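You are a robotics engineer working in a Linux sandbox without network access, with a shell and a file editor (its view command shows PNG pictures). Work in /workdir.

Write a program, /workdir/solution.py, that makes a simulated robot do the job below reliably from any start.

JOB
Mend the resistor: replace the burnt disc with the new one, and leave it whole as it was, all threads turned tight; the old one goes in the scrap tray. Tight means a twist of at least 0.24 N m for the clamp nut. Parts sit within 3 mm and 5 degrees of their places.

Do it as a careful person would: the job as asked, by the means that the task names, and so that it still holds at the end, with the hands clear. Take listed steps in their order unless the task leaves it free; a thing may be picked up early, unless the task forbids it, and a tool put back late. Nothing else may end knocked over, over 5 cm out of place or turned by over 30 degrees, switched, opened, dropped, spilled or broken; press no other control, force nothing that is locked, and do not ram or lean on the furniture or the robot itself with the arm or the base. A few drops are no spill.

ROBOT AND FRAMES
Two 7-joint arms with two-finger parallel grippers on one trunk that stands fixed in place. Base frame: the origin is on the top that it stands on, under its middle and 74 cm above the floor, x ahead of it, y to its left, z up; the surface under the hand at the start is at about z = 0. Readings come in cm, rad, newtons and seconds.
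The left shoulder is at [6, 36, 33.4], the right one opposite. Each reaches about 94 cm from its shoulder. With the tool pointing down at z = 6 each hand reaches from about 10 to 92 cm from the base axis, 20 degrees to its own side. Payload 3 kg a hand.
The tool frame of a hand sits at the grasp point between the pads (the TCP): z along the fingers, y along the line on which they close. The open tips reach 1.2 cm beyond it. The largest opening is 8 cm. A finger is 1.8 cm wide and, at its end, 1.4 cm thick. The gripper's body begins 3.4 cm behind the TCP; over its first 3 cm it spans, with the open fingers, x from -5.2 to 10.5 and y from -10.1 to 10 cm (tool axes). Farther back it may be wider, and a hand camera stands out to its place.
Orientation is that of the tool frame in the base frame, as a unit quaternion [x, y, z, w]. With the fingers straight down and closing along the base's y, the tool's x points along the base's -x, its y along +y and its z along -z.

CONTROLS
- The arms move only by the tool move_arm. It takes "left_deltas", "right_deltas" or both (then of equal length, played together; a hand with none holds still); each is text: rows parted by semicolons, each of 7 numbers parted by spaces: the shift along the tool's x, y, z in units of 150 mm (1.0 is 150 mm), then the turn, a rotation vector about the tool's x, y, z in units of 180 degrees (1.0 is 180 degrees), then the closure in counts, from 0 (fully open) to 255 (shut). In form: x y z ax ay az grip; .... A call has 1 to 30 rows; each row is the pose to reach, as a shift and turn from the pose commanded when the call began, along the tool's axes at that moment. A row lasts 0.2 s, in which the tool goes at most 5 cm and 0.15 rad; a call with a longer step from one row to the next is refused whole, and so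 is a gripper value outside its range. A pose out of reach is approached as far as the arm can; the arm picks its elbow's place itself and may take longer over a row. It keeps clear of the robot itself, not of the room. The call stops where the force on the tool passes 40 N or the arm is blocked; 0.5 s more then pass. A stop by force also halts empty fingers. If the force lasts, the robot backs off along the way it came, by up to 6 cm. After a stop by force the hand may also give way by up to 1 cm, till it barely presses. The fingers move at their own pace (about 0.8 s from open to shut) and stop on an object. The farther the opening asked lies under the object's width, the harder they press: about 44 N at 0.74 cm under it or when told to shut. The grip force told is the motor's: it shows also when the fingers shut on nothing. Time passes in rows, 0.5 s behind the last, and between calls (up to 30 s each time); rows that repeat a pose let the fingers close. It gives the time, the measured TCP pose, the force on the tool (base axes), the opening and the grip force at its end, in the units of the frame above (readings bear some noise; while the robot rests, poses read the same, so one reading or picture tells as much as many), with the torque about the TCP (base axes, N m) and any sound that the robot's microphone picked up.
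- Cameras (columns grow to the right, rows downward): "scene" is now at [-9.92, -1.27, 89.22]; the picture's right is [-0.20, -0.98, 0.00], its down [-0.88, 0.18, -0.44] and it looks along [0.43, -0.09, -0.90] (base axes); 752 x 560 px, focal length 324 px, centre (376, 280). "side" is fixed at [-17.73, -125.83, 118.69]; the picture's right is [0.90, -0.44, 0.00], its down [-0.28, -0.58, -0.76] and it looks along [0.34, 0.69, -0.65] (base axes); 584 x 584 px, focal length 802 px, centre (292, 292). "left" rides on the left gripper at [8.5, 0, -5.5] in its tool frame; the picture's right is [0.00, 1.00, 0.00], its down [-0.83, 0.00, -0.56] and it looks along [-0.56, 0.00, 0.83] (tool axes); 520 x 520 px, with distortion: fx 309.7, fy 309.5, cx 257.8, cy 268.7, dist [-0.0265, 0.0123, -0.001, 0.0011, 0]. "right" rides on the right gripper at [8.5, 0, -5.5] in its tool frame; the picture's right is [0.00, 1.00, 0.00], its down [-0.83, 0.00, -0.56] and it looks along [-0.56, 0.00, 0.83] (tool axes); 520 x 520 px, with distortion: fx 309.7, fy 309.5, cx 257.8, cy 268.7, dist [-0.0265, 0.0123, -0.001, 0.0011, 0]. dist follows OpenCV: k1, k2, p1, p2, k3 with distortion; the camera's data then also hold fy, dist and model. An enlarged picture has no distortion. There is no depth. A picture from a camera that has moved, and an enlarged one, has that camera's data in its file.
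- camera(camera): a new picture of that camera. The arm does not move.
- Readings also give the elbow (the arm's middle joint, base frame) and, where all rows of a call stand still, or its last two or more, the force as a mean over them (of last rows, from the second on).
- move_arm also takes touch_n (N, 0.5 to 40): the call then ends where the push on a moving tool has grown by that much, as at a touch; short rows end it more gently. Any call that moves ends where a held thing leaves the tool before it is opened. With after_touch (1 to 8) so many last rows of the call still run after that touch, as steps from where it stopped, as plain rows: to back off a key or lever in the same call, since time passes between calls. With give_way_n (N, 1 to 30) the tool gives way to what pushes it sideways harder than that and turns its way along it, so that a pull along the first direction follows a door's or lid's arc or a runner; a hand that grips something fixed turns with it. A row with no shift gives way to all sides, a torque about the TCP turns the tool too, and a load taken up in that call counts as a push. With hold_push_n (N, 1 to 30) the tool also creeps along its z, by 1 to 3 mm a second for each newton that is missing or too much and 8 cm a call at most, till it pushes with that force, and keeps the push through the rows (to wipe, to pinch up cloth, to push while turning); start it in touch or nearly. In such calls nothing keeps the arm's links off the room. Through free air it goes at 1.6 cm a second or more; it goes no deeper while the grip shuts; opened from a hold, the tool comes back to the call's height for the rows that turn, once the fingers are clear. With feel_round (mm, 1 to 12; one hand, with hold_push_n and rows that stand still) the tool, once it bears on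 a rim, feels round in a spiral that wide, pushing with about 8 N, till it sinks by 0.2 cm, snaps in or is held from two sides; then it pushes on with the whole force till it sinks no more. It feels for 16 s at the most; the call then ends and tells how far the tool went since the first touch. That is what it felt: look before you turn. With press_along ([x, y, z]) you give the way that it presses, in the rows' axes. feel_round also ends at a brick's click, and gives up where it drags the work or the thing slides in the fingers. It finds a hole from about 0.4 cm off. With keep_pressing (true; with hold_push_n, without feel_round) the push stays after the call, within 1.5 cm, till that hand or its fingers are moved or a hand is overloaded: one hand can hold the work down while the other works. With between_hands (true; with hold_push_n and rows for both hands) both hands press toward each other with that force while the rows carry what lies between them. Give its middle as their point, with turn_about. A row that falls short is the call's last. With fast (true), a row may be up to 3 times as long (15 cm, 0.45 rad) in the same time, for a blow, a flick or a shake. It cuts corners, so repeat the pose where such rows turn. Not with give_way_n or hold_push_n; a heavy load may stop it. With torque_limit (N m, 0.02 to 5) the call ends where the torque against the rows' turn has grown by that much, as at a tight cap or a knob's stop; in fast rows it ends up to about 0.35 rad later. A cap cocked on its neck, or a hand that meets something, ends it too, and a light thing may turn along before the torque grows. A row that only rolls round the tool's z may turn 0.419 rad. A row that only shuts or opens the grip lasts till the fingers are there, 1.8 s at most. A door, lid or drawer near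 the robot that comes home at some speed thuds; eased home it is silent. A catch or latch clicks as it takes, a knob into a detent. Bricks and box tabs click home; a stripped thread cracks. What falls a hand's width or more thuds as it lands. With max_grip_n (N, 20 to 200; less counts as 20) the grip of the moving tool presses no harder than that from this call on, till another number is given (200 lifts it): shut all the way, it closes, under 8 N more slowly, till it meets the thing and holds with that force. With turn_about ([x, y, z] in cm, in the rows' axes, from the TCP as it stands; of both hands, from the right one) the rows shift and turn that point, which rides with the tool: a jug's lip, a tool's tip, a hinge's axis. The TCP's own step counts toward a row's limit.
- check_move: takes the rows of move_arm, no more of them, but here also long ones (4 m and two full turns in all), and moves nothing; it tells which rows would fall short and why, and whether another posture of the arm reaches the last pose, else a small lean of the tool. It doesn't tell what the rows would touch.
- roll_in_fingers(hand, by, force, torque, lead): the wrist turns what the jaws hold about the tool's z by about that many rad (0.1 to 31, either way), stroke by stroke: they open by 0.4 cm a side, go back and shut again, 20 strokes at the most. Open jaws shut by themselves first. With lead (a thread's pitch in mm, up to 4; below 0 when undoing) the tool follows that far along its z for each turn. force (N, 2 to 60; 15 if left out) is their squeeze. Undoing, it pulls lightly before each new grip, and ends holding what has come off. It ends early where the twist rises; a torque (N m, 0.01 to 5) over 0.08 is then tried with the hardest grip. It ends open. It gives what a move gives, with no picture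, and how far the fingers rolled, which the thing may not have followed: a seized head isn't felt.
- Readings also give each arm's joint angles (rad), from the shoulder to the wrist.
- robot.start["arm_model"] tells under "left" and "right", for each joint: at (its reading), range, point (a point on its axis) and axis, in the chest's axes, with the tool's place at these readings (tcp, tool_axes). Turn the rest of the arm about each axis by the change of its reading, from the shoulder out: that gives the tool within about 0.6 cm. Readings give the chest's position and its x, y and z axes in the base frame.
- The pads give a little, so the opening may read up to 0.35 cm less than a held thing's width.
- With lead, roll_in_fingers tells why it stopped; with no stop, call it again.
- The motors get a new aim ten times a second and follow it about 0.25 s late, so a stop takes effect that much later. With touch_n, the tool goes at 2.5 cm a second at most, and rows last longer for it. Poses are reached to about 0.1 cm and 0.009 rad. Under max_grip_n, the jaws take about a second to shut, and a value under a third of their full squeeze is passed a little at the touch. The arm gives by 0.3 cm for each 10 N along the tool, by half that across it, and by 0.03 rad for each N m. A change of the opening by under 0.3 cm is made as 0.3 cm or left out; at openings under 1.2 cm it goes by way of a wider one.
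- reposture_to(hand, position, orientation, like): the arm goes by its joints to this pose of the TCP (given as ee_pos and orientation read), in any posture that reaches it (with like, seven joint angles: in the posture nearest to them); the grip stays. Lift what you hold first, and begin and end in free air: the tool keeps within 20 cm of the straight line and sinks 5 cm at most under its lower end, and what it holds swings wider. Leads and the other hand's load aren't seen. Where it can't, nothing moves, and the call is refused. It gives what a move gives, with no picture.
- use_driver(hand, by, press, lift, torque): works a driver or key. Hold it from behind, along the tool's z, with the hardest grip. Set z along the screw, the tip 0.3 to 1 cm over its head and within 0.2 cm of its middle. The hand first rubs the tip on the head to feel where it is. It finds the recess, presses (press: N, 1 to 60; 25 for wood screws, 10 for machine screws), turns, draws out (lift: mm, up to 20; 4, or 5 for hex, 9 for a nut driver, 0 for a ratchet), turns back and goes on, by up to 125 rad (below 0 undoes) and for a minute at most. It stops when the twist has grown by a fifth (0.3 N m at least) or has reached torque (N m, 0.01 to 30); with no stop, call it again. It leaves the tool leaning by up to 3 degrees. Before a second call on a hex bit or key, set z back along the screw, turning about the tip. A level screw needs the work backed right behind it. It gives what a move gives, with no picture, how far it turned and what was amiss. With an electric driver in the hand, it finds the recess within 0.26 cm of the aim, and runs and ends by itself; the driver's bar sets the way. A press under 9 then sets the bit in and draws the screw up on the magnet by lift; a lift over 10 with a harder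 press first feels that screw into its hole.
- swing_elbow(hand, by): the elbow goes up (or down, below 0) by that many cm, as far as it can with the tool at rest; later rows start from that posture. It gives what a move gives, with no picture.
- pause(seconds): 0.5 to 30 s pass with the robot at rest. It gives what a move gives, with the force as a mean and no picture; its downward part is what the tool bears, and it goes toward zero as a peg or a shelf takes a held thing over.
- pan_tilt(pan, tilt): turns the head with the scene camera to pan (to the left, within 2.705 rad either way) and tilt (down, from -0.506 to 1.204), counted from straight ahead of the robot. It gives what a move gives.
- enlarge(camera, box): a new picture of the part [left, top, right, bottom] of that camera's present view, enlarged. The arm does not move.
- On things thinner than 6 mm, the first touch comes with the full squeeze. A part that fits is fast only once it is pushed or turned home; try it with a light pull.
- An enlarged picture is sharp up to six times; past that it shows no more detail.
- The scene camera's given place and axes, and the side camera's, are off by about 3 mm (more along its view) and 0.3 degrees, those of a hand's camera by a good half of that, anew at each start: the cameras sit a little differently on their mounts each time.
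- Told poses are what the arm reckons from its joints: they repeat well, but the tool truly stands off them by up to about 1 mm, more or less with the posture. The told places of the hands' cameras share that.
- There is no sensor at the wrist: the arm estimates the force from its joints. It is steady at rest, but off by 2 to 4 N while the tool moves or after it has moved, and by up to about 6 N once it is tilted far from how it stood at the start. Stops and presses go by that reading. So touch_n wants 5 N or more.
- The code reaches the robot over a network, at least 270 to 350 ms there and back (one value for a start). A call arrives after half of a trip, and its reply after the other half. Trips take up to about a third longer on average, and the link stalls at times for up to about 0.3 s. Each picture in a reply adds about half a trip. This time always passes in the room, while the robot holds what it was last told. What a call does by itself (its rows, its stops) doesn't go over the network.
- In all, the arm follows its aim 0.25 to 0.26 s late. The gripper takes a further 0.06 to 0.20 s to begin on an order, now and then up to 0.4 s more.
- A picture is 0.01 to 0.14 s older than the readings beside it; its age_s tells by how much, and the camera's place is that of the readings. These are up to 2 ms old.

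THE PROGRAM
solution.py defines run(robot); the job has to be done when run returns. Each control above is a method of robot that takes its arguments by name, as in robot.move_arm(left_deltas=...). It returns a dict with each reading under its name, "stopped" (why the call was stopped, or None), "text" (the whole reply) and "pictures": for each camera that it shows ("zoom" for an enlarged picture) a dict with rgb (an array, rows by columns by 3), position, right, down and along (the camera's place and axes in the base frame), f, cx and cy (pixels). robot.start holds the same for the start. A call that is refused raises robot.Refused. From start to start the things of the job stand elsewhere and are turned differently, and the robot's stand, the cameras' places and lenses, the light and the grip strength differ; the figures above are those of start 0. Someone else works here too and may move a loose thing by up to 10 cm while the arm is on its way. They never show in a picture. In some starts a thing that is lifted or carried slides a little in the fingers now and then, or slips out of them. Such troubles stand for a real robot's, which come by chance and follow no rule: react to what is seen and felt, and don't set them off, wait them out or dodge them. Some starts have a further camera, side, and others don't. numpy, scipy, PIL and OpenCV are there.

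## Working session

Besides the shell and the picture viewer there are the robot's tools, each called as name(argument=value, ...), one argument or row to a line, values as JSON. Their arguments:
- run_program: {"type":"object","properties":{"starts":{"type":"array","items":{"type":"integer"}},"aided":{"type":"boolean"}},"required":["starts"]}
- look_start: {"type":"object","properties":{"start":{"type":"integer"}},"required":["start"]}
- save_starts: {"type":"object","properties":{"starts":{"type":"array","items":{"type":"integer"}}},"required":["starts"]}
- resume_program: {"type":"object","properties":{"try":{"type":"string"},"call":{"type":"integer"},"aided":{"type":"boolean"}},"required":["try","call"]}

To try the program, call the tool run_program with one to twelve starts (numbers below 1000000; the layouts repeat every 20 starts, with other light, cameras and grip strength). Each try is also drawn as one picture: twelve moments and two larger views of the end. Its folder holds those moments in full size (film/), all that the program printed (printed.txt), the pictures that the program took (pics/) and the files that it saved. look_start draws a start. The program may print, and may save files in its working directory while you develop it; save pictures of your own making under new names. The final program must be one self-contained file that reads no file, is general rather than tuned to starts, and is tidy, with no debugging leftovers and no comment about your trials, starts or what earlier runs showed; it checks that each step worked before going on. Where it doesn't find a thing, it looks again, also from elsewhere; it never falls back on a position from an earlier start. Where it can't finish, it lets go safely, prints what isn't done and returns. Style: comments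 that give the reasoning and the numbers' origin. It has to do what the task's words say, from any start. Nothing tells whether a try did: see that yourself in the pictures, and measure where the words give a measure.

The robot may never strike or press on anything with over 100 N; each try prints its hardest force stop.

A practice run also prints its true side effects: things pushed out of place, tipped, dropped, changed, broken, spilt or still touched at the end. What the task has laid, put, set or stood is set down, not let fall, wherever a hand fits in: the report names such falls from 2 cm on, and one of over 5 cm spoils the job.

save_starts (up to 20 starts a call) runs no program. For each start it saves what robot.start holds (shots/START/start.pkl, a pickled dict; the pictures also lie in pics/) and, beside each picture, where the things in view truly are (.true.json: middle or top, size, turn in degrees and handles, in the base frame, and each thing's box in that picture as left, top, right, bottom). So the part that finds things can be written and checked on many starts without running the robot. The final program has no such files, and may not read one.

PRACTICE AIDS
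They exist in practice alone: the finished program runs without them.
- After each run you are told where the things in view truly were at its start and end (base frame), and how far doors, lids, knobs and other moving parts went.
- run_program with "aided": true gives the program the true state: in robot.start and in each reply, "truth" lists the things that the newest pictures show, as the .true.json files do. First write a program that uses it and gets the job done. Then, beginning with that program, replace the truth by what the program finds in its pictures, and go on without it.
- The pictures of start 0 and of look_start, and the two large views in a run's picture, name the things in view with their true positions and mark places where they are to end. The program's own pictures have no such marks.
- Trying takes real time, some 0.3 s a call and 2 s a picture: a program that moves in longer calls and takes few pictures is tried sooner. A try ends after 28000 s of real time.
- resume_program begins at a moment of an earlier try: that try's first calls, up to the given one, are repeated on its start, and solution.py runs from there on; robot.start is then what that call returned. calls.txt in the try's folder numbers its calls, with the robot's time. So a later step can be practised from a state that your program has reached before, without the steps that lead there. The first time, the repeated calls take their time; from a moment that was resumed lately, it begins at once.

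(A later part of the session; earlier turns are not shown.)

```bash
cd /workdir && cat build.sh && wc -l src/*.py && cat src/a_head.py && cat src/c_plan.py
```

```text
#!/bin/bash
cd /workdir
cat src/a_head.py src/b_vision.py src/c_plan.py src/d_arm.py src/e_job.py > solution.py
[ "$1" = dev ] && cat src/z_dev.py >> solution.py
python3 -c "import ast;ast.parse(open('/workdir/solution.py').read())" && wc -l solution.py
   98 src/a_head.py
  269 src/b_vision.py
  151 src/c_plan.py
  145 src/d_arm.py
  565 src/e_job.py
   35 src/t_check.py
   26 src/t_feel.py
   27 src/t_probe.py
   81 src/z_dev.py
 1397 total
"""Replace the burnt disc of the pulse resistor.

The nut is undone, the parts above the burnt disc are lifted off the rod and set on the mat, the
burnt disc goes into the scrap tray, and the new disc and the other parts go back in their order.
The head camera finds things to about a centimetre. The hand cameras then measure them to a few
tenths of a millimetre, by fitting each part's known outline to the edges in the picture.

Lengths are in cm, in the base frame. Angles of the tool (yaw, lean) are in degrees.
"""
from contextlib import suppress
from dataclasses import dataclass

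import cv2
import numpy as np
from scipy.spatial.transform import Rotation

UP = np.array([0.0, 0.0, 1.0])


class Setback(Exception):
    """A step did not work; it is tried again after a new look at everything."""


class Trouble(Exception):
    """The job cannot go on."""


# ----------------------------------------------------------------------------------------------
# The things of the job. Sizes are those of the parts, as measured in close-up pictures.
# ----------------------------------------------------------------------------------------------

@dataclass(frozen=True)
class Kind:
    """A round part. Heights count from its underside."""
    radius: float
    height: float
    drums: tuple     # its solid body, as cylinders (radius, from height, to height)
    rings: tuple     # the circles that show as edges (radius, height)
    colour: str      # of its flat faces; the rims mirror the mat
    hold: float      # TCP height of an upright hand: the fingertips stay off what lies under it

    @property
    def shape(self):
        return self.drums, self.rings


BORE = 0.55
NUT = Kind(1.66, 1.9, ((1.0, 0.0, 0.5), (1.66, 0.5, 1.9)),      # a 12-sided knob on a collar
           ((1.66, 0.5), (1.66, 1.9), (0.41, 1.9)), "dark", 1.65)
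PLATE = Kind(2.0, 1.2, ((2.0, 0.0, 1.2),), ((2.0, 0.0), (2.0, 1.2), (BORE, 1.2)), "brass", 1.45)
FIN = Kind(2.72, 1.4, ((2.72, 0.0, 1.4),), ((2.72, 0.0), (2.72, 1.4), (BORE, 1.4)), "grey", 1.45)
DISC_BODY = ((2.2, 0.1, 2.1), (2.1, 0.0, 2.2))                  # its edges are chamfered by 1 mm
DISC_EDGES = ((2.2, 0.1), (2.2, 2.1), (2.1, 2.2), (BORE, 2.2))
DISC = Kind(2.2, 2.2, DISC_BODY, DISC_EDGES, "grey", 2.15)
BURNT = Kind(2.2, 2.2, DISC_BODY, DISC_EDGES, "dark", 2.15)

SEAT = 5.0                                            # the stack begins this high, on the insulator
ROD_TOP = 17.1
ROD = ((0.5, SEAT, 15.3), (0.36, 15.3, ROD_TOP))      # a sleeve, then an M8 stud
STUD_TIP = ((0.4, ROD_TOP - 0.12), (0.3, ROD_TOP))    # the two edges of its chamfer
PITCH = 0.125
FOOT, TRAY, DISH = (10.0, 13.0, 1.0), (12.0, 13.0, 3.0), (12.0, 13.0, 1.6)   # depth, width, height
LEAFLET = (13.5, 42.0, 26.5)                          # an A3 sheet that leans back by its depth
MAT_COLOUR = np.array([70.0, 100.0, 80.0])            # as the cameras show it in plain light


def unit(vector):
    return vector / np.linalg.norm(vector, axis=-1, keepdims=True)


def heading(degrees):
    return np.array([np.cos(np.radians(degrees)), np.sin(np.radians(degrees)), 0.0])


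def circle(radius):
    return radius * np.array([heading(degrees) for degrees in range(0, 360, 10)])


def turned(degrees):
    """The matrix of a turn about the upright."""
    return Rotation.from_rotvec(UP * np.radians(degrees)).as_matrix()


def flat(point):
    return np.array([point[0], point[1], 0.0])


def grid(reach, step):
    """Level offsets on a square grid, out to this reach."""
    line = np.arange(-round(reach / step), round(reach / step) + 1) * step
    x, y = np.meshgrid(line, line, indexing="ij")
    return np.stack([x.ravel(), y.ravel(), np.zeros(x.size)], axis=1)


def on_mat(points):
    """Which points lie on the working part of the mat: clear of the robot's pole and the edges."""
    x, y = points[..., 0], points[..., 1]
    return (x > -5) & (x < 70) & (np.abs(y) < 58) & (np.hypot(x, y) > 11)


# ----------------------------------------------------------------------------------------------
# Planning: from which side the hand comes
# ----------------------------------------------------------------------------------------------

TRAVEL = 22.5      # TCP height on the way: a held disc then passes 2.8 cm over the nut


@dataclass(frozen=True)
class Pose:
    """At lean 0 the fingers point down; with lean the hand tips toward its yaw, camera uppermost."""
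    point: np.ndarray
    yaw: float
    lean: float = 0.0

    @property
    def axes(self):
        return Rotation.from_euler("ZY", [self.yaw, 180 + self.lean], degrees=True).as_matrix()

    def at(self, point):
        return Pose(point, self.yaw, self.lean)

    def at_height(self, z):
        return self.at(flat(self.point) + z * UP)

    def toward(self, other, share):
        return Pose(self.point + share * (other.point - self.point),
                    self.yaw + share * (other.yaw - self.yaw),
                    self.lean + share * (other.lean - self.lean))


def route(start, goal):
    """The corners of the way to a pose: up, across over everything on the mat, and down."""
    return [pose.at_height(max(pose.point[2], TRAVEL)) for pose in (start, goal)] + [goal]


def waypoints(start, goal):
    """The same way in steps short enough to be checked."""
    up, across, _ = route(start, goal)
    return [up.toward(across, k / 8) for k in range(9)] + [across.toward(goal, 0.5), goal]


@dataclass
class Solid:
    """An upright box or round post that the hand has to keep clear of."""
    centre: np.ndarray        # of its underside
    yaw: float
    size: tuple               # depth, width, height
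    radius: float = 0.0       # added on all sides: a post is a box of no depth and width
    hollow: bool = False      # only its walls count

    def level_gap(self, points):
        beyond = np.abs((points - self.centre) @ turned(self.yaw))[..., :2] - np.array(self.size[:2]) / 2
        return np.linalg.norm(np.maximum(beyond, 0), axis=-1) + np.minimum(beyond.max(-1), 0) - self.radius

    def gap(self, points):
        level = self.level_gap(points)
        if self.hollow:
            level = np.abs(level + 0.2) - 0.2
        half = self.size[2] / 2
        beyond = np.stack([level, np.abs(points[..., 2] - self.centre[2] - half) - half], axis=-1)
        return np.linalg.norm(np.maximum(beyond, 0), axis=-1) + np.minimum(beyond.max(-1), 0)


def post(centre, radius, height):
    return Solid(np.asarray(centre, float), 0.0, (0.0, 0.0, height), radius)


def leaflet_solids(centre, yaw):
    """The leaning sheet as a flight of steps with a margin; its stand ends 6 cm behind its top."""
    depth, width, height = LEAFLET
    return [Solid(centre + heading(yaw) * (3 + low * depth / 2) + UP * low * height, yaw,
                  ((1 - low) * depth + 6, width, height / 8), radius=1.5)
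            for low in np.arange(8) / 8]


def hand_balls(opening):
    """The hand as balls (x, y, z, radius) in the tool frame, from its given sizes and pictures."""
    fingers = [(0, side * (opening / 2 + out), z, radius)
               for side in (-1, 1) for out, z, radius in ((0.7, 0.2, 1.0), (1.2, -2.0, 1.4))]
    palm = [(x, y, -4.6, 1.2) for x in (-1, 1) for y in np.linspace(-9, 9, 9)]
    ridge = [(-4.4, y, -5.2, 1.05) for y in np.linspace(-7, 7, 9)]      # opposite the camera
    body = [(0, y, -8.5, 3.2) for y in np.linspace(-7, 7, 5)]
    camera = [(8.8, 0, -6.2, 2.3), (5.5, 0, -9.0, 2.0)]
    wrist = [(0, 0, z, 4.6) for z in (-13, -17, -21, -25)]
    return np.array(fingers + palm + ridge + body + camera + wrist, float)


class Linkage:
    """The arm's joints, worked out for many postures at once."""

    def __init__(self, start, side):
        self.model = {key: np.array(value, float) for key, value in start["arm_model"][side].items()}
        self.chest = np.array(start["chest position"], float), np.array(start["chest axes"], float).T

    def forward(self, angles):
        """The TCP, the tool's axes, and each joint's point and axis."""
        shift, turn = (np.repeat([part], len(angles), axis=0) for part in self.chest)
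        joints, axes = [], []
        for point, axis, change in zip(self.model["point"], unit(self.model["axis"]),
                                       (angles - self.model["at"]).T):
            joints.append(shift + turn @ point)
            axes.append(turn @ axis)
            turn = turn @ Rotation.from_rotvec(np.outer(change, axis)).as_matrix()
            shift = joints[-1] - turn @ point
        return (shift + turn @ self.model["tcp"], turn @ self.model["tool_axes"].T,
                np.stack(joints, axis=1), np.stack(axes, axis=1))

    def leeway(self, angles):
        """How far each joint is from its nearer stop, in rad."""
        low, high = self.model["range"].T
        return np.minimum(angles - low, high - angles)

    def reach(self, angles, points, tools):
        """Damped least squares toward these poses; gives the angles and the miss in cm."""
        lever = 30.0      # cm per rad, to weigh turns against shifts
        low, high = self.model["range"].T
        for _ in range(12):
            tcp, tool, joints, axes = self.forward(angles)
            twist = Rotation.from_matrix(tools @ tool.transpose(0, 2, 1)).as_rotvec()
            error = np.hstack([(points - tcp) / lever, twist])[..., None]
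            rates = np.dstack([np.cross(axes, tcp[:, None] - joints) / lever, axes]).transpose(0, 2, 1)
            inverse = np.linalg.solve(rates @ rates.transpose(0, 2, 1) + 1e-3 * np.eye(6),
                                      rates).transpose(0, 2, 1)
            # The spare freedom goes to keeping off the stops and keeping the elbow up.
            wish = 0.2 * np.sign(low + high - 2 * angles) * np.exp(-4 * self.leeway(angles))
            wish[:, 2] -= 0.05 * angles[:, 2]
            change = wish + (inverse @ (error - rates @ wish[..., None]))[..., 0]
            change /= np.maximum(np.abs(change).max(axis=1, keepdims=True) / 0.2, 1)
            angles = np.clip(angles + change, low, high)
        return angles, lever * np.linalg.norm(error[..., 0], axis=1)

    def rehearse(self, angles, ways, opening, solids):
        """For each way (a list of poses): the least gap to any solid, and the least leeway."""
        angles = np.tile(angles, (len(ways), 1))
        balls = hand_balls(opening)
        # The forearm is 12 cm thick, and the arm may put it 2 cm from where it is reckoned here.
        radii = np.r_[balls[:, 3], np.full(3, 8.0)]
        gap, leeway = np.full((2, len(ways)), np.inf)
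        for poses in zip(*ways):
            points = np.array([pose.point for pose in poses])
            tools = np.array([pose.axes for pose in poses])
            angles, miss = self.reach(angles, points, tools)
            elbow, wrist = self.forward(angles)[2][:, (3, 5)].transpose(1, 0, 2)
            forearm = np.stack([wrist + share * (elbow - wrist) for share in (0, 0.25, 0.5)], axis=1)
            centres = np.hstack([points[:, None] + balls[:, :3] @ tools.transpose(0, 2, 1), forearm])
            gaps = [(solid.gap(centres) - radii).min(axis=1) for solid in solids]
            gap = np.min([gap, forearm[..., 2].min(axis=1) - radii[-1], *gaps], axis=0)
            leeway = np.minimum(leeway, np.where(miss < 1.0, self.leeway(angles).min(axis=1), -1))
        return gap, leeway
```

```bash
cd /workdir && cat src/d_arm.py
```

```text
# ----------------------------------------------------------------------------------------------
# Moving
# ----------------------------------------------------------------------------------------------

ROW_SHIFT, ROW_TURN, ROW_ROLL = 4.5, 0.135, 0.4     # cm and rad: a little under the limits of a row
CALL_ROWS = 23                                      # keeps the turn of one call under 180 degrees
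TOUCH = 6.0                                         # N: above the 2 to 4 N by which the reading errs
GIVE = 0.03                                         # cm for each N along the tool
STILL = (0, 0, 0), (0, 0, 0)                        # a row without shift or turn


class Arm:
    """One arm with its gripper and hand camera."""

    def __init__(self, robot, side):
        self.robot, self.side, self.reply = robot, side, robot.start
        self.linkage = Linkage(robot.start, side)
        self.shoulder = self.linkage.model["point"][0]
        self.first_view = View(robot.start["pictures"][side])
        self.first_point, self.first_axes = self.point, self.axes
        self.first_angles = self.reading("joint angles")
        self.camera_error = np.zeros(3)      # in the tool frame: by this it sees things out of place
        self.camera_gain = self.first_view.gain
        self.opening = float(self.reading("gripper_width"))
        self.held_width = 0.0

    def reading(self, name):
        return np.array(self.reply[f"{self.side}_{name}"], float)

    @property
    def point(self):
        return self.reading("ee_pos")

    @property
    def axes(self):
        return Rotation.from_quat(self.reading("orientation")).as_matrix()

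    def bearing(self, point):
        """The direction from the shoulder to a point, in degrees."""
        x, y, _ = point - self.shoulder
        return np.degrees(np.arctan2(y, x))

    @property
    def pose(self):
        """The measured pose. Its yaw counts on past 180 degrees: the last joint tells how far."""
        model, (_, across, along) = self.linkage.model, self.axes.T
        wrist = self.reading("joint angles")[6] * (model["axis"][6] @ model["tool_axes"][2])
        roughly = self.bearing(self.point) - np.degrees(wrist)
        yaw = roughly + (np.degrees(np.arctan2(-across[0], across[1])) - roughly + 180) % 360 - 180
        return Pose(self.point, yaw, np.degrees(np.arctan2(-along @ heading(yaw), -along[2])))

    def rows_to(self, poses):
        """These poses as rows: a shift in cm and a turn in rad, along the tool's present axes."""
        point, axes, turn, rows = self.point, self.axes, np.zeros(3), []
        for pose in poses:
            # Past half a turn, the rotation vector has to grow on instead of flipping over.
            short = Rotation.from_matrix(axes.T @ pose.axes).as_rotvec()
            long = short - 2 * np.pi * unit(short + 1e-12)
            turn = short if np.linalg.norm(short - turn) < np.linalg.norm(long - turn) else long
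            rows.append(((pose.point - point) @ axes, turn))
        return rows

    def deltas(self, rows):
        closure = round(255 * (1 - self.opening / 8))
        lines = [" ".join(f"{n:.5f}" for n in (*np.divide(shift, 15), *np.divide(turn, np.pi)))
                 for shift, turn in rows]
        return {f"{self.side}_deltas": "; ".join(f"{line} {closure}" for line in lines)}

    def can_follow(self, poses):
        """Whether the joints allow this way, and it keeps clear of the robot itself."""
        return "fall short" not in self.robot.check_move(**self.deltas(self.rows_to(poses)))["text"]

    def play(self, rows, **options):
        """Run rows; True unless an asked touch or twist ended them."""
        self.reply = self.robot.move_arm(**self.deltas(rows), **options)
        if self.reading("gripper_width") < self.held_width - 0.8:
            self.held_width = 0.0
            raise Setback("the part slipped out of the fingers")
        if self.reply["stopped"] and not options:
            raise Setback(f"the arm was stopped ({self.reply['stopped']})")
        return not self.reply["stopped"]

    def move(self, *goals, step=ROW_SHIFT, **options):
        """Go straight through these poses; True unless an asked touch ended the move."""
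        goals = list(goals)
        while goals:
            poses = [self.pose]
            while goals and len(poses) <= CALL_ROWS:
                last, goal, room = poses[-1], goals[0], CALL_ROWS + 1 - len(poses)
                turn = np.radians(np.hypot(goal.yaw - last.yaw, goal.lean - last.lean))
                count = int(max(np.linalg.norm(goal.point - last.point) / step, turn / ROW_TURN)) + 1
                poses += [last.toward(goal, (row + 1) / count) for row in range(min(count, room))]
                if count <= room:
                    goals.pop(0)
            if not self.play(self.rows_to(poses[1:]), **options):
                return False
            if not options and np.linalg.norm(self.point - poses[-1].point) > 1.0:
                raise Setback("the arm fell short of a pose")
        return True

    def travel(self, goal):
        self.move(*route(self.pose, goal))

    def reposture(self, goal):
        """Go to this pose by the joints, in the posture that the arm began in, if that can be done."""
        with suppress(self.robot.Refused):
            self.reply = self.robot.reposture_to(
                hand=self.side, position=goal.point.tolist(), like=self.first_angles.tolist(),
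                orientation=Rotation.from_matrix(goal.axes).as_quat().tolist())

    def roll(self, degrees, step=ROW_ROLL, wait=0, **options):
        """Turn about the fingers' own direction; pointing down, above 0 is anticlockwise."""
        angle = np.radians(degrees)
        count = int(abs(angle) / step) + 1
        turns = [-angle * max(row, 0) / count for row in range(-wait, count + 1)]
        return self.play([((0, 0, 0), (0, 0, turn)) for turn in turns], **options)

    def ease_off(self):
        """End a downward push, so that the hand does not sink when the fingers open."""
        self.play([((0, 0, -GIVE * max(self.reading("force")[2], 0)), (0, 0, 0))])

    def feel_for_hole(self):
        """Press the held part straight down, and spiral round until it slides on."""
        self.play([STILL, STILL], hold_push_n=8, feel_round=4, press_along=(-UP @ self.axes).tolist())

    def open(self, width):
        self.opening, self.held_width = min(width, 8.0), 0.0
        self.play([STILL])

    def grip(self, width):
        """Shut the fingers; True if they stop on a thing of this width (the pads give a little)."""
        self.open(0.0)
        if -0.5 < self.reading("gripper_width") - width < 0.2:
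            self.held_width = width
        return self.held_width > 0

    def look(self, point, radius):
        """An enlarged picture of what lies within this radius of a point."""
        as_at_first = self.first_point + self.first_axes @ ((point - self.point) @ self.axes)
        reply = self.robot.enlarge(camera=self.side, box=self.first_view.box_round(as_at_first, radius))
        view = View(reply["pictures"]["zoom"], -self.axes @ self.camera_error, self.camera_gain)
        self.camera_gain = view.gain
        return view
```

```bash
cd /workdir && sed -n 1,380p src/e_job.py
```

```text
# ----------------------------------------------------------------------------------------------
# The job
# ----------------------------------------------------------------------------------------------

HOME = np.array([36.0, 54.0, 44.0])   # of the left hand, the right one opposite: off the head's view
MIDDLE = np.array([35.0, 0.0, 0.0])   # of the mat
PALM = 3.4          # from the TCP back to the gripper's body
LEAN = 37.0         # low on the rod the palm would hit its tip; leaning, it passes 5 mm behind it
TRAY_LEAN = 30.0    # steeper, so that the hand's ridge stays 1 cm over the tray's rim
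FLOOR = 0.4         # of the tray and of the dish
PLAY = 1.4          # the open fingers stand this much wider than the part
NEAR_ROBOT = 16.0   # nothing is set down at a smaller x: the arms' columns stand there
FOLDED = 37.0       # nearer than this to its shoulder, the arm's elbow is close to its stop
STACK_FIT = 0.50    # the rings have play, which costs a true fit many edges; false fits get 0.3 to 0.45
TRIES = 8           # of each step

THREAD = 6 * PITCH  # the nut's way from where the thread takes to where it meets the plate
STROKE = 288.0      # degrees: what the wrist can turn, with 20 to spare at either end
FIRST_TURN = 160.0  # degrees: enough for the thread to hold the nut
BY_FEEL = 110.0     # degrees: more than the count of the turns can be out by
PUSH = 15.0         # N down on the nut: the loose foot then stands twice the 0.45 N m that turns it


@dataclass(eq=False)
class Part:
    name: str
    kind: Kind
    where: str = "rod"           # or "mat" (the dish counts as that), "hand", "tray" or "lost"
    base: np.ndarray = None      # middle of its underside where it lies on the mat, or was lost
    raised: float = 0.0          # the nut, over its seat on the rod
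    lean: float = 0.0            # of the hand that holds it level
    bad_yaws: tuple = ()         # from where the hand failed to get it

    @property
    def width(self):
        return 2 * self.kind.radius

    def hold(self, lean):
        """The TCP's place from its underside. A leaning finger's corner hangs 1.5 cm under the TCP."""
        return UP * (max(self.kind.height - 0.3, 1.65) if lean else self.kind.hold)

    def lean_at(self, seat):
        """The lean that the hand needs to hold it at this height on the rod."""
        return 0.0 if seat + self.kind.hold + PALM > ROD_TOP + 0.5 else LEAN


def stand_off(pose):
    """From this far back the hand camera sees past a held part to what lies under it."""
    return (7.0 if pose.lean else 2.0) * heading(pose.yaw)


class Job:
    def __init__(self, robot):
        self.robot = robot
        self.arm, self.idle_arm = Arm(robot, "right"), Arm(robot, "left")
        self.head = View(robot.start["pictures"]["scene"])
        self.stack = [Part(name, kind) for name, kind in (      # the order that the leaflet shows
            ("lowest disc", DISC), ("lower fin", FIN), ("middle disc", DISC), ("upper fin", FIN),
            ("top disc", DISC), ("pressure plate", PLATE), ("clamp nut", NUT))]
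        self.nut, self.new_disc = self.stack[-1], Part("new disc", DISC, "mat")
        self.parts = self.stack + [self.new_disc]
        self.rod = self.foot = self.tray = self.dish = self.leaflet = None

    def mend(self):
        self.idle_arm.travel(Pose(HOME, 0.0))
        self.survey()
        self.persist(self.calibrate)
        taken_off = []
        while not self.persist(self.burnt_is_on_top):
            taken_off.append(self.stack[-1])
            self.persist(self.bring, self.stack[-1], "mat")
        self.persist(self.bring, self.stack[-1], "tray")
        for part in [self.new_disc] + taken_off[::-1]:
            self.persist(self.bring, part, "rod")
        self.persist(self.tighten)
        self.go_home()

    def persist(self, step, *arguments):
        """Do a step. After a setback, see anew where everything stands, and go on from there."""
        for tried in range(TRIES):
            try:
                if tried:
                    self.free_the_hand()
                    self.survey()
                return step(*arguments)
            except Setback as setback:
                print(f"Setback: {setback}.")
        raise Trouble(f"a step failed {TRIES} times")

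    def bring(self, part, goal):
        """Get a part to the mat, the tray or the rod, stage by stage from wherever it is."""
        for _ in range(TRIES):
            if part.where == goal:
                return
            if part.where == "lost":
                self.search(part)
            elif part.where == "rod":
                self.lift_off(part)
            elif part.where == "mat":
                self.pick_up(part, part.lean_at(self.top) if goal == "rod" else LEAN)
            else:
                {"mat": self.park, "tray": self.scrap, "rod": self.mount}[goal](part)
        raise Setback(f"the {part.name} does not get to the {goal}")

    @property
    def held(self):
        return next((part for part in self.parts if part.where == "hand"), None)

    def free_the_hand(self):
        """Keep a part that is safely in the hand; else open, so as not to drag the resistor along."""
        part, point = self.held, self.arm.point
        at_rod = np.linalg.norm(flat(point) - self.rod) < 1.5 and point[2] < ROD_TOP + 1.3
        if part and (at_rod or not self.arm.held_width):
            part.where, part.base = "lost", flat(point)
        if not self.held:
            self.arm.open(max(self.arm.opening, 2 * FIN.radius + PLAY))

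    def go_home(self):
        """Take the hand out of the head's view, and the arm out of any awkward posture."""
        home = Pose(HOME * [1, -1, 1], 0.0, self.held.lean if self.held else 0.0)
        way = waypoints(self.arm.pose, home)
        if self.arm.can_follow(way):
            self.arm.travel(home)
        else:
            self.arm.move(way[0], touch_n=TOUCH)      # up, as far as it gets
        if self.arm.point[2] > TRAVEL - 2:
            self.arm.reposture(home)

    # ---- Knowing where things are ----

    def overviews(self, near, radius):
        """Pictures of this part of the mat: from the head, then from the hand in three places."""
        self.go_home()
        reply = self.robot.enlarge(camera="scene", box=self.head.box_round(near, radius))
        yield View(reply["pictures"]["zoom"], gain=self.head.gain)
        for y in (-25.0, 0.0, 22.0):
            self.arm.travel(Pose(np.array([38.0, y, 40.0]), 0.0, LEAN))      # the camera looks down
            yield self.arm.look(near, radius)

    def survey(self):
        """Find the resistor, the tray, the dish and the leaflet."""
        wanted = {"resistor": box_marks(FOOT, "dark"), "tray": box_marks(TRAY, "red"),
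                  "dish": box_marks(DISH, "white"), "leaflet": leaflet_marks()}
        found = {}
        for view in self.overviews(MIDDLE, 48.0):
            for name in list(wanted):
                *place, score = match_marks(view, wanted[name], MIDDLE, 55.0)
                if score > 0.35:
                    found[name] = place
                    del wanted[name]
            if not wanted:
                break
        else:
            raise Trouble(f"the {' and the '.join(wanted)} could not be found")
        self.foot = Solid(*found["resistor"], FOOT)
        self.tray = Solid(*found["tray"], TRAY, hollow=True)
        self.dish = Solid(*found["dish"], DISH, hollow=True)
        self.leaflet = leaflet_solids(*found["leaflet"])
        # What the hand camera has measured is kept, unless it is off by more than a survey can be.
        if self.rod is None or np.linalg.norm(self.rod - self.foot.centre) > 1.8:
            self.rod = self.foot.centre
        if self.new_disc.base is None:
            self.new_disc.base = self.dish.centre + FLOOR * UP

    def floor_under(self, point):
        if self.foot.level_gap(point) < 0:
            return FOOT[2]
        return FLOOR if min(self.dish.level_gap(point), self.tray.level_gap(point)) < 0 else 0.0

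    def solids(self, but=None):
        """All that the hand could knock against, except the part that it is after; the stack first."""
        lying = [post(part.base, part.kind.radius, part.kind.height) for part in self.parts
                 if part.where == "mat" and part is not but]
        return [post(self.rod, 3.5, 17.5), self.foot, self.tray, self.dish, *self.leaflet, *lying]

    @property
    def top(self):
        """The height at which the next part will lie on the rod."""
        return SEAT + sum(part.kind.height for part in self.stack)

    def fit_stack(self, height_doubt=0.05):
        """Look at the stack: where it stands, if it is as it ought to be now; and the picture."""
        drums, rings, z = list(ROD), [], SEAT
        for part in self.stack:
            z += part.raised
            drums += [(r, z + low, z + high) for r, low, high in part.kind.drums]
            rings += [(r, z + height) for r, height in part.kind.rings]
            z += part.kind.height
        view = self.arm.look(self.rod + UP * (z - 1), 5.0)
        fits = fit_near(view, (drums, rings), self.rod, 2.0, height_doubt)
        if not fits or fits[0].share < STACK_FIT:
            raise Setback("the stack is not where or as it should be")
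        return fits[0].base, view

    def measure_rod(self):
        """Measure where the rod stands now: its foot is loose, and slides under small forces."""
        base, view = self.fit_stack()
        # The rings have 0.5 mm of play, so the stud's own tip tells best where the rod is.
        tip = refine(view, (ROD, STUD_TIP), flat(base), UP, 0.01)
        trusted = tip.share > GOOD_FIT and np.linalg.norm(flat(tip.base - base)) < 0.1
        self.rod = flat(tip.base if trusted and self.nut.where != "rod" else base)
        return view

    def calibrate(self):
        """See the stack from opposite sides: the camera's error cancels in the mean of the two."""
        seen = []
        for turn in (90, 180, 0):
            self.arm.travel(Pose(self.rod + UP * TRAVEL, self.stroke_yaw + turn))
            seen.append((self.fit_stack(height_doubt=0.3)[0], self.arm.axes))
            self.rod = flat(seen[-1][0])
        self.rod = flat(seen[1][0] + seen[2][0]) / 2
        errors = np.array([(base - self.rod) @ axes for base, axes in seen])
        if np.ptp(errors[:, :2], axis=0).max() > 0.2:
            raise Setback("the resistor moved while it was measured")
        self.arm.camera_error = errors.mean(axis=0)

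    def locate(self, part):
        """See from close by where the part lies, near its noted place."""
        near = flat(part.base) + UP * self.floor_under(part.base)
        view = self.arm.look(near + UP * part.kind.height / 2, part.kind.radius + 2.5)
        bases = fits_of(view, part.kind, near, 2.4, height_doubt=0.3)
        if not bases:
            part.where = "lost"
            raise Setback(f"the {part.name} is not where it was")
        part.base = bases[0] if abs(bases[0][2] - near[2]) > 0.25 else flat(bases[0]) + near[2] * UP
        on_red = view.share_of("red", part.base + circle(part.kind.radius + 0.6)) > 0.4
        part.where = "tray" if part.kind is BURNT and on_red else "mat"

    def search(self, part):
        """Find a part that slipped away or was moved: on the rod, near its last place, anywhere."""
        if np.linalg.norm(flat(part.base) - self.rod) < 3.0 and self.fell_on_rod(part):
            return
        others = [other.base for other in self.parts if other.where in ("mat", "tray")]
        for near, reach in ((flat(part.base), 13.0), (MIDDLE, 45.0)):
            for view in self.overviews(near, reach + 3):
                for base in fits_of(view, part.kind, near, reach, height_doubt=0.3):
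                    if on_mat(base) and all(np.linalg.norm(flat(base - b)) > 2.0 for b in others):
                        part.where, part.base = "mat", base
                        return
        raise Trouble(f"the {part.name} could not be found")

    def shows_on_rod(self, kind, height):
        """Look whether a part of this kind lies at this height on the rod."""
        seat = self.rod + UP * height
        bases = fits_of(self.arm.look(seat, 5.0), kind, seat, 1.0, height_doubt=0.3)
        return bool(bases) and abs(bases[0][2] - height) < 0.4

    def fell_on_rod(self, part):
        """Look whether the part lies in its place on the rod, and note it if so."""
        raised = THREAD if part is self.nut else 0.0
        self.arm.travel(self.pose_at_rod(part, self.top).at_height(TRAVEL))
        if self.shows_on_rod(part.kind, self.top + raised):
            part.where, part.raised = "rod", raised
            self.stack.append(part)
        return part.where == "rod"

    # ---- Choosing poses ----

    def way_in(self, pose):
        """The way to a pose: to a place to look from, then over it, and straight down."""
        above = pose.at(pose.point + 7 * UP)
        lookout = above.at(above.point + stand_off(pose)) if self.held else above
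        return waypoints(self.arm.pose, lookout) + [above, above.toward(pose, 0.5), pose]

    def approach(self, part, base, lean, at_rod=False, roomy=False):
        """The best pose that holds the part at this place; None if the hand cannot get in and out."""
        yaws = self.stroke_yaw + np.arange(-15, 315, 15)
        ways = [self.way_in(Pose(base + part.hold(lean), yaw, lean)) for yaw in yaws]
        gap, leeway = self.arm.linkage.rehearse(self.arm.reading("joint angles"), ways,
                                                part.width + PLAY, self.solids(but=part)[at_rod:])
        # Room beyond 1 cm and 0.5 rad is worth nothing more; then the shortest turn decides.
        merit = np.minimum(gap, 1) + np.clip(leeway, 0, 0.5) - np.abs(yaws - self.arm.pose.yaw) / 1000
        merit -= 0.4 * sum(np.abs(yaws - bad) < 20 for bad in part.bad_yaws)
        free = (gap > 0.8) & (leeway > 0.3) if roomy else gap > 0
        for best in np.argsort(-merit):
            pose = ways[best][-1]
            if free[best] and self.arm.can_follow(ways[best] + [pose.at_height(TRAVEL + 3)]):
                return pose
        return None

    def pose_at_rod(self, part, seat):
        if part is self.nut:
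            return Pose(self.rod + UP * seat + part.hold(0.0), self.stroke_yaw + STROKE)
        pose = self.approach(part, self.rod + UP * seat, part.lean_at(seat), at_rod=True)
        if pose is None:
            raise Setback("the hand cannot get at the rod")
        return pose

    def free_spot(self, part):
        """A pose that sets the held part on bare mat near the resistor, with room all round."""
        spots = self.rod + grid(30.0, 3.0)
        room = np.min([solid.level_gap(spots) for solid in self.solids()], axis=0)
        spots = spots[(room > part.kind.radius + 3.5) & (spots[:, 0] > NEAR_ROBOT)]
        cramped = np.maximum(FOLDED - np.linalg.norm(spots - flat(self.arm.shoulder), axis=1), 0)
        spots = spots[np.argsort(np.linalg.norm(spots - self.rod, axis=1) + 4 * cramped)]
        for roomy in (True, False):
            for spot in spots[:60]:
                if pose := self.approach(part, spot, part.lean, roomy=roomy):
                    return pose
        raise Setback(f"there is no room for the {part.name}")

    # ---- Taking ----

    def hover_over_top(self, yaw=None):
        """Bring the open hand over the stack's top part; gives the pose that grips it, and a picture."""
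        part = self.stack[-1]
        pose = self.pose_at_rod(part, self.top - part.kind.height + part.raised)
        pose = Pose(pose.point, pose.yaw if yaw is None else yaw, pose.lean)
        self.arm.opening = part.width + PLAY
        self.arm.travel(pose.at_height(TRAVEL))
        view = self.measure_rod()
        return pose.at(self.rod + UP * pose.point[2]), view

    def burnt_is_on_top(self):
        if not self.stack:
            raise Trouble("no disc is burnt")
        part = self.stack[-1]
        if part.kind is DISC:
            _, view = self.hover_over_top()
            face = face_of(DISC, self.rod + UP * (self.top - DISC.height))
            if view.share_of(BURNT.colour, face) > view.share_of(DISC.colour, face):
                part.name, part.kind = "burnt disc", BURNT
        return part.kind is BURNT

    def close_on(self, part, pose):
        """Come straight down round a part, by feel, and grip it."""
        self.arm.move(pose.at_height(self.arm.point[2]))
        self.arm.move(pose, touch_n=TOUCH)
        if self.arm.point[2] - pose.point[2] > 0.3 or not self.arm.grip(part.width):
            part.bad_yaws += (pose.yaw,)
            raise Setback(f"the fingers did not get round the {part.name}")
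        part.lean, part.bad_yaws = pose.lean, ()

    def lift_off(self, part):
        """Take the top part off the rod."""
        if part is self.nut:
            self.undo()
        else:
            self.close_on(part, self.hover_over_top()[0])
        self.stack.pop()
        part.where = "hand"
        # Slowly and by feel, so that a ring that jams does not lift the resistor with it.
        clear = self.arm.pose.at_height(ROD_TOP + 0.5 + part.hold(part.lean)[2])
        if not any(self.arm.move(clear, touch_n=TOUCH + 2) for _ in range(4)):
            raise Setback(f"the {part.name} sticks on the rod")

    def pick_up(self, part, lean):
        """Take a part from where it lies, with this lean if there is room for it. Look first."""
        pose = self.approach(part, part.base, lean) or self.approach(part, part.base, LEAN - lean)
        if pose is None:
            part.where = "lost"
            raise Setback(f"the hand cannot get at the {part.name}")
        self.arm.opening = part.width + PLAY
        self.arm.travel(pose.at(pose.point + 7 * UP))
        self.locate(part)
        if part.where == "mat":
            self.close_on(part, pose.at(part.base + part.hold(pose.lean)))
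            part.where = "hand"

    # ---- Putting ----

    def set_down(self, part, pose):
        """Lower the part till it touches, let go, and see that it lies there."""
        self.arm.move(pose.at(pose.point + 7 * UP), pose.at(pose.point + 3.5 * UP))
        self.arm.move(pose.at(pose.point + 0.8 * UP), touch_n=TOUCH)
        self.arm.move(pose.at(pose.point - 0.8 * UP), step=0.3, touch_n=TOUCH)
        self.arm.open(part.width + PLAY)
        part.where, part.base = "lost", flat(pose.point)
        self.arm.move(pose.at(pose.point + 7 * UP))
        self.locate(part)

    def park(self, part):
        pose = self.free_spot(part)
        self.arm.travel(pose.at(pose.point + 7 * UP + stand_off(pose)))
        spot, reach = flat(pose.point), part.kind.radius + 1.5
        if self.arm.look(spot, reach + 1).share_of("mat", spot + grid(reach, 0.5)) < 0.85:
            raise Setback(f"something lies where the {part.name} was to go")
        self.set_down(part, pose)
```

```bash
cd /workdir && sed -n 381,900p src/e_job.py
```

```text
    def scrap(self, part):
        """Lay the burnt disc in the tray; tipped by the steeper hand, its edge hangs 3 mm lower."""
        lean = min(part.lean, TRAY_LEAN)
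        pose = self.approach(part, self.tray.centre + UP * (FLOOR + 0.3), lean)
        if pose is None:
            raise Setback("the hand cannot get at the tray")
        self.arm.travel(pose.at(pose.point + 12 * UP + 1.3 * stand_off(pose)))
        view = self.arm.look(self.tray.centre, 14.0)
        centre, yaw, score = match_marks(view, box_marks(TRAY, "red"), self.tray.centre, 4.0)
        shift = centre - self.tray.centre
        if score < 0.5 or np.linalg.norm(shift) > 2.5:
            raise Setback("the tray is not where it was")
        self.tray.centre, self.tray.yaw = centre, yaw
        self.set_down(part, pose.at(pose.point + shift))

    def measure_grip(self, part):
        """The held part's underside in the tool frame and the lean that makes it level.

        None if it has slid so far in the fingers that it had better be gripped anew.
        """
        pose, axes = self.arm.pose, self.arm.axes
        base = pose.point - part.hold(part.lean)
        view = self.arm.look(base + UP * part.kind.height / 2, part.kind.radius + 1.3)
        level = fit_near(view, part.kind.shape, base, 0.6, height_doubt=0.3)[0]
        tipped = refine(view, part.kind.shape, level.base, UP, 0.3, hinge=axes[:, 1])
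        fit = tipped if tipped.share > level.share + 0.05 else level
        tilt = np.degrees(np.arcsin(fit.axis @ heading(pose.yaw)))
        if fit.share < GOOD_FIT or abs(tilt) > 4 or np.linalg.norm(fit.base - base) > 0.7:
            return None
        return (fit.base - pose.point) @ axes, pose.lean - tilt

    def slide_on(self, goal):
        """Lower the held part down the rod; it may catch on the stud's tip and on the sleeve's rim."""
        for _ in range(4):
            self.arm.move(goal.at(goal.point - 0.05 * UP), touch_n=TOUCH + 2)
            if self.arm.point[2] - goal.point[2] < 0.25:
                return True
            self.arm.feel_for_hole()
            felt = flat(self.arm.point - goal.point)
            goal, self.rod = goal.at(goal.point + felt), self.rod + felt
        return False

    def mount(self, part):
        """Put the held part on the rod. One camera measures both, so its errors cancel."""
        if part.lean != part.lean_at(self.top):
            return self.park(part)
        pose = self.pose_at_rod(part, self.top)
        self.arm.travel(pose.at(self.rod + UP * TRAVEL + stand_off(pose)))
        self.measure_rod()
        grip = self.measure_grip(part)
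        if grip is None:
            return self.park(part)

        def with_underside_at(height, turn=0.0):
            level = Pose(self.rod, pose.yaw + turn, grip[1])
            return level.at(self.rod + UP * height - level.axes @ grip[0])

        self.arm.move(with_underside_at(ROD_TOP + 2.5))
        self.arm.move(with_underside_at(ROD_TOP + 0.4))      # a short move ends more exactly
        if part is self.nut:
            seated = self.slide_on(with_underside_at(self.top + THREAD)) and self.start_thread(with_underside_at)
        else:
            seated = self.slide_on(with_underside_at(self.top))
        if not seated:
            self.arm.move(self.arm.pose.at_height(TRAVEL), touch_n=2 * TOUCH)
            raise Setback(f"the {part.name} did not go on the rod")
        self.arm.open(part.width + PLAY)
        self.stack.append(part)
        part.where = "rod"
        if part is not self.nut:
            self.arm.move(self.arm.pose.at_height(TRAVEL))
            self.measure_rod()

    # ---- The nut ----

    @property
    def stroke_yaw(self):
        """Where an undoing stroke begins, so that it lies midway in the wrist's range."""
        return self.arm.bearing(self.rod) - 106

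    def round_nut(self, yaw):
        """Open the fingers and turn them back to this yaw, at the nut's present height."""
        self.arm.opening, self.arm.held_width = self.nut.width + 0.9, 0.0
        self.arm.roll(yaw - self.arm.pose.yaw)
        self.arm.move(Pose(self.rod + UP * (self.top - NUT.height + self.nut.raised + NUT.hold), yaw))

    def grip_nut(self):
        if not self.arm.grip(self.nut.width):
            raise Setback("the fingers did not find the nut")

    def holds_fast(self):
        """Try the nut with a light pull; the resistor weighs more than that."""
        pose = self.arm.pose
        return not self.arm.move(pose.at(pose.point + 0.6 * UP), step=0.1, touch_n=TOUCH + 1)

    def undo(self):
        """Unscrew the nut stroke by stroke, and end holding it."""
        nut = self.nut
        self.close_on(nut, self.hover_over_top(self.stroke_yaw)[0])
        for _ in range(12):
            if not nut.raised:
                self.arm.roll(60.0, step=0.2, wait=4, hold_push_n=PUSH)
                self.arm.ease_off()
            self.arm.roll(self.stroke_yaw + STROKE - self.arm.pose.yaw)
            nut.raised = min(nut.raised + PITCH * STROKE / 360, THREAD)
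            if nut.raised == THREAD and not self.holds_fast():
                return
            self.round_nut(self.stroke_yaw)
            self.grip_nut()
        raise Setback("the nut does not come off")

    def start_thread(self, with_underside_at):
        """Give the nut on the stud a first turn; True if the thread then holds it."""
        taking = self.top + THREAD
        # About the rod's axis, not the hand's: the nut may sit a little off the middle.
        self.arm.move(*[with_underside_at(taking, turn) for turn in np.linspace(0, -FIRST_TURN, 23)[1:]],
                      hold_push_n=5)
        self.nut.raised = THREAD - PITCH * FIRST_TURN / 360
        return self.holds_fast()

    def stroke(self, degrees, limit, slow):
        """Grip the nut afresh and screw it in, slowly and pressing down if asked; True if it resists."""
        start = self.stroke_yaw + STROKE
        self.round_nut(start)
        idle = self.arm.reading("ft_torque")[2]
        self.grip_nut()
        pace = dict(step=0.1, wait=4, hold_push_n=PUSH) if slow else {}
        free = self.arm.roll(-degrees, torque_limit=limit, **pace)
        resists = not free or self.arm.reading("ft_torque")[2] - idle > 0.35
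        self.nut.raised = max(self.nut.raised - PITCH * (start - self.arm.pose.yaw) / 360, 0.0)
        if slow:
            self.arm.ease_off()
        return resists

    def tighten(self):
        """Quick strokes bring the nut near the plate, slow ones onto it, and a short one makes it tight.

        The arm's reading of the twist errs by up to 0.35 N m, so a stop at 0.5 only proves that the
        nut bears. From there the twist rises by 0.011 N m a degree: 25 more give the 0.24 asked.
        """
        nut = self.nut
        if self.arm.point[2] > TRAVEL - 1:
            self.close_on(nut, self.hover_over_top()[0])
        for _ in range(14):
            left = 360 * nut.raised / PITCH - BY_FEEL
            slow = left < 60
            if (self.stroke(140.0 if slow else min(STROKE, left), 0.5, slow)
                    and self.stroke(25.0, 0.75, slow=True)):
                nut.raised = 0.0
                break
        else:
            raise Setback("the nut did not come tight")
        self.arm.open(nut.width + PLAY)
        self.arm.move(self.arm.pose.at_height(TRAVEL))
        if not self.shows_on_rod(NUT, self.top - NUT.height):
            raise Setback("the nut is not down on the plate")

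    # ---- Giving up ----

    def let_go(self):
        """Set down what is in the hand, where that can be done, and take the hand away."""
        try:
            self.free_the_hand()
            if self.held:
                self.park(self.held)
            self.go_home()
        except (Setback, Trouble, self.robot.Refused) as why:
            print(f"The hand could not be cleared: {why}.")

    def left_to_do(self):
        return ([f"the {part.name} is not in the tray" for part in self.parts
                 if part.kind is BURNT and part.where != "tray"]
                + [f"the {part.name} is not on the rod" for part in self.parts
                   if part.kind is not BURNT and part.where != "rod"])


def run(robot):
    job = Job(robot)
    try:
        job.mend()
        print("The resistor is mended, and the burnt disc is in the scrap tray.")
    except (Setback, Trouble, robot.Refused) as why:
        job.let_go()
        print(f"Stopped: {why}. Not done: {'; '.join(job.left_to_do() or ['the nut may not be tight'])}.")
```

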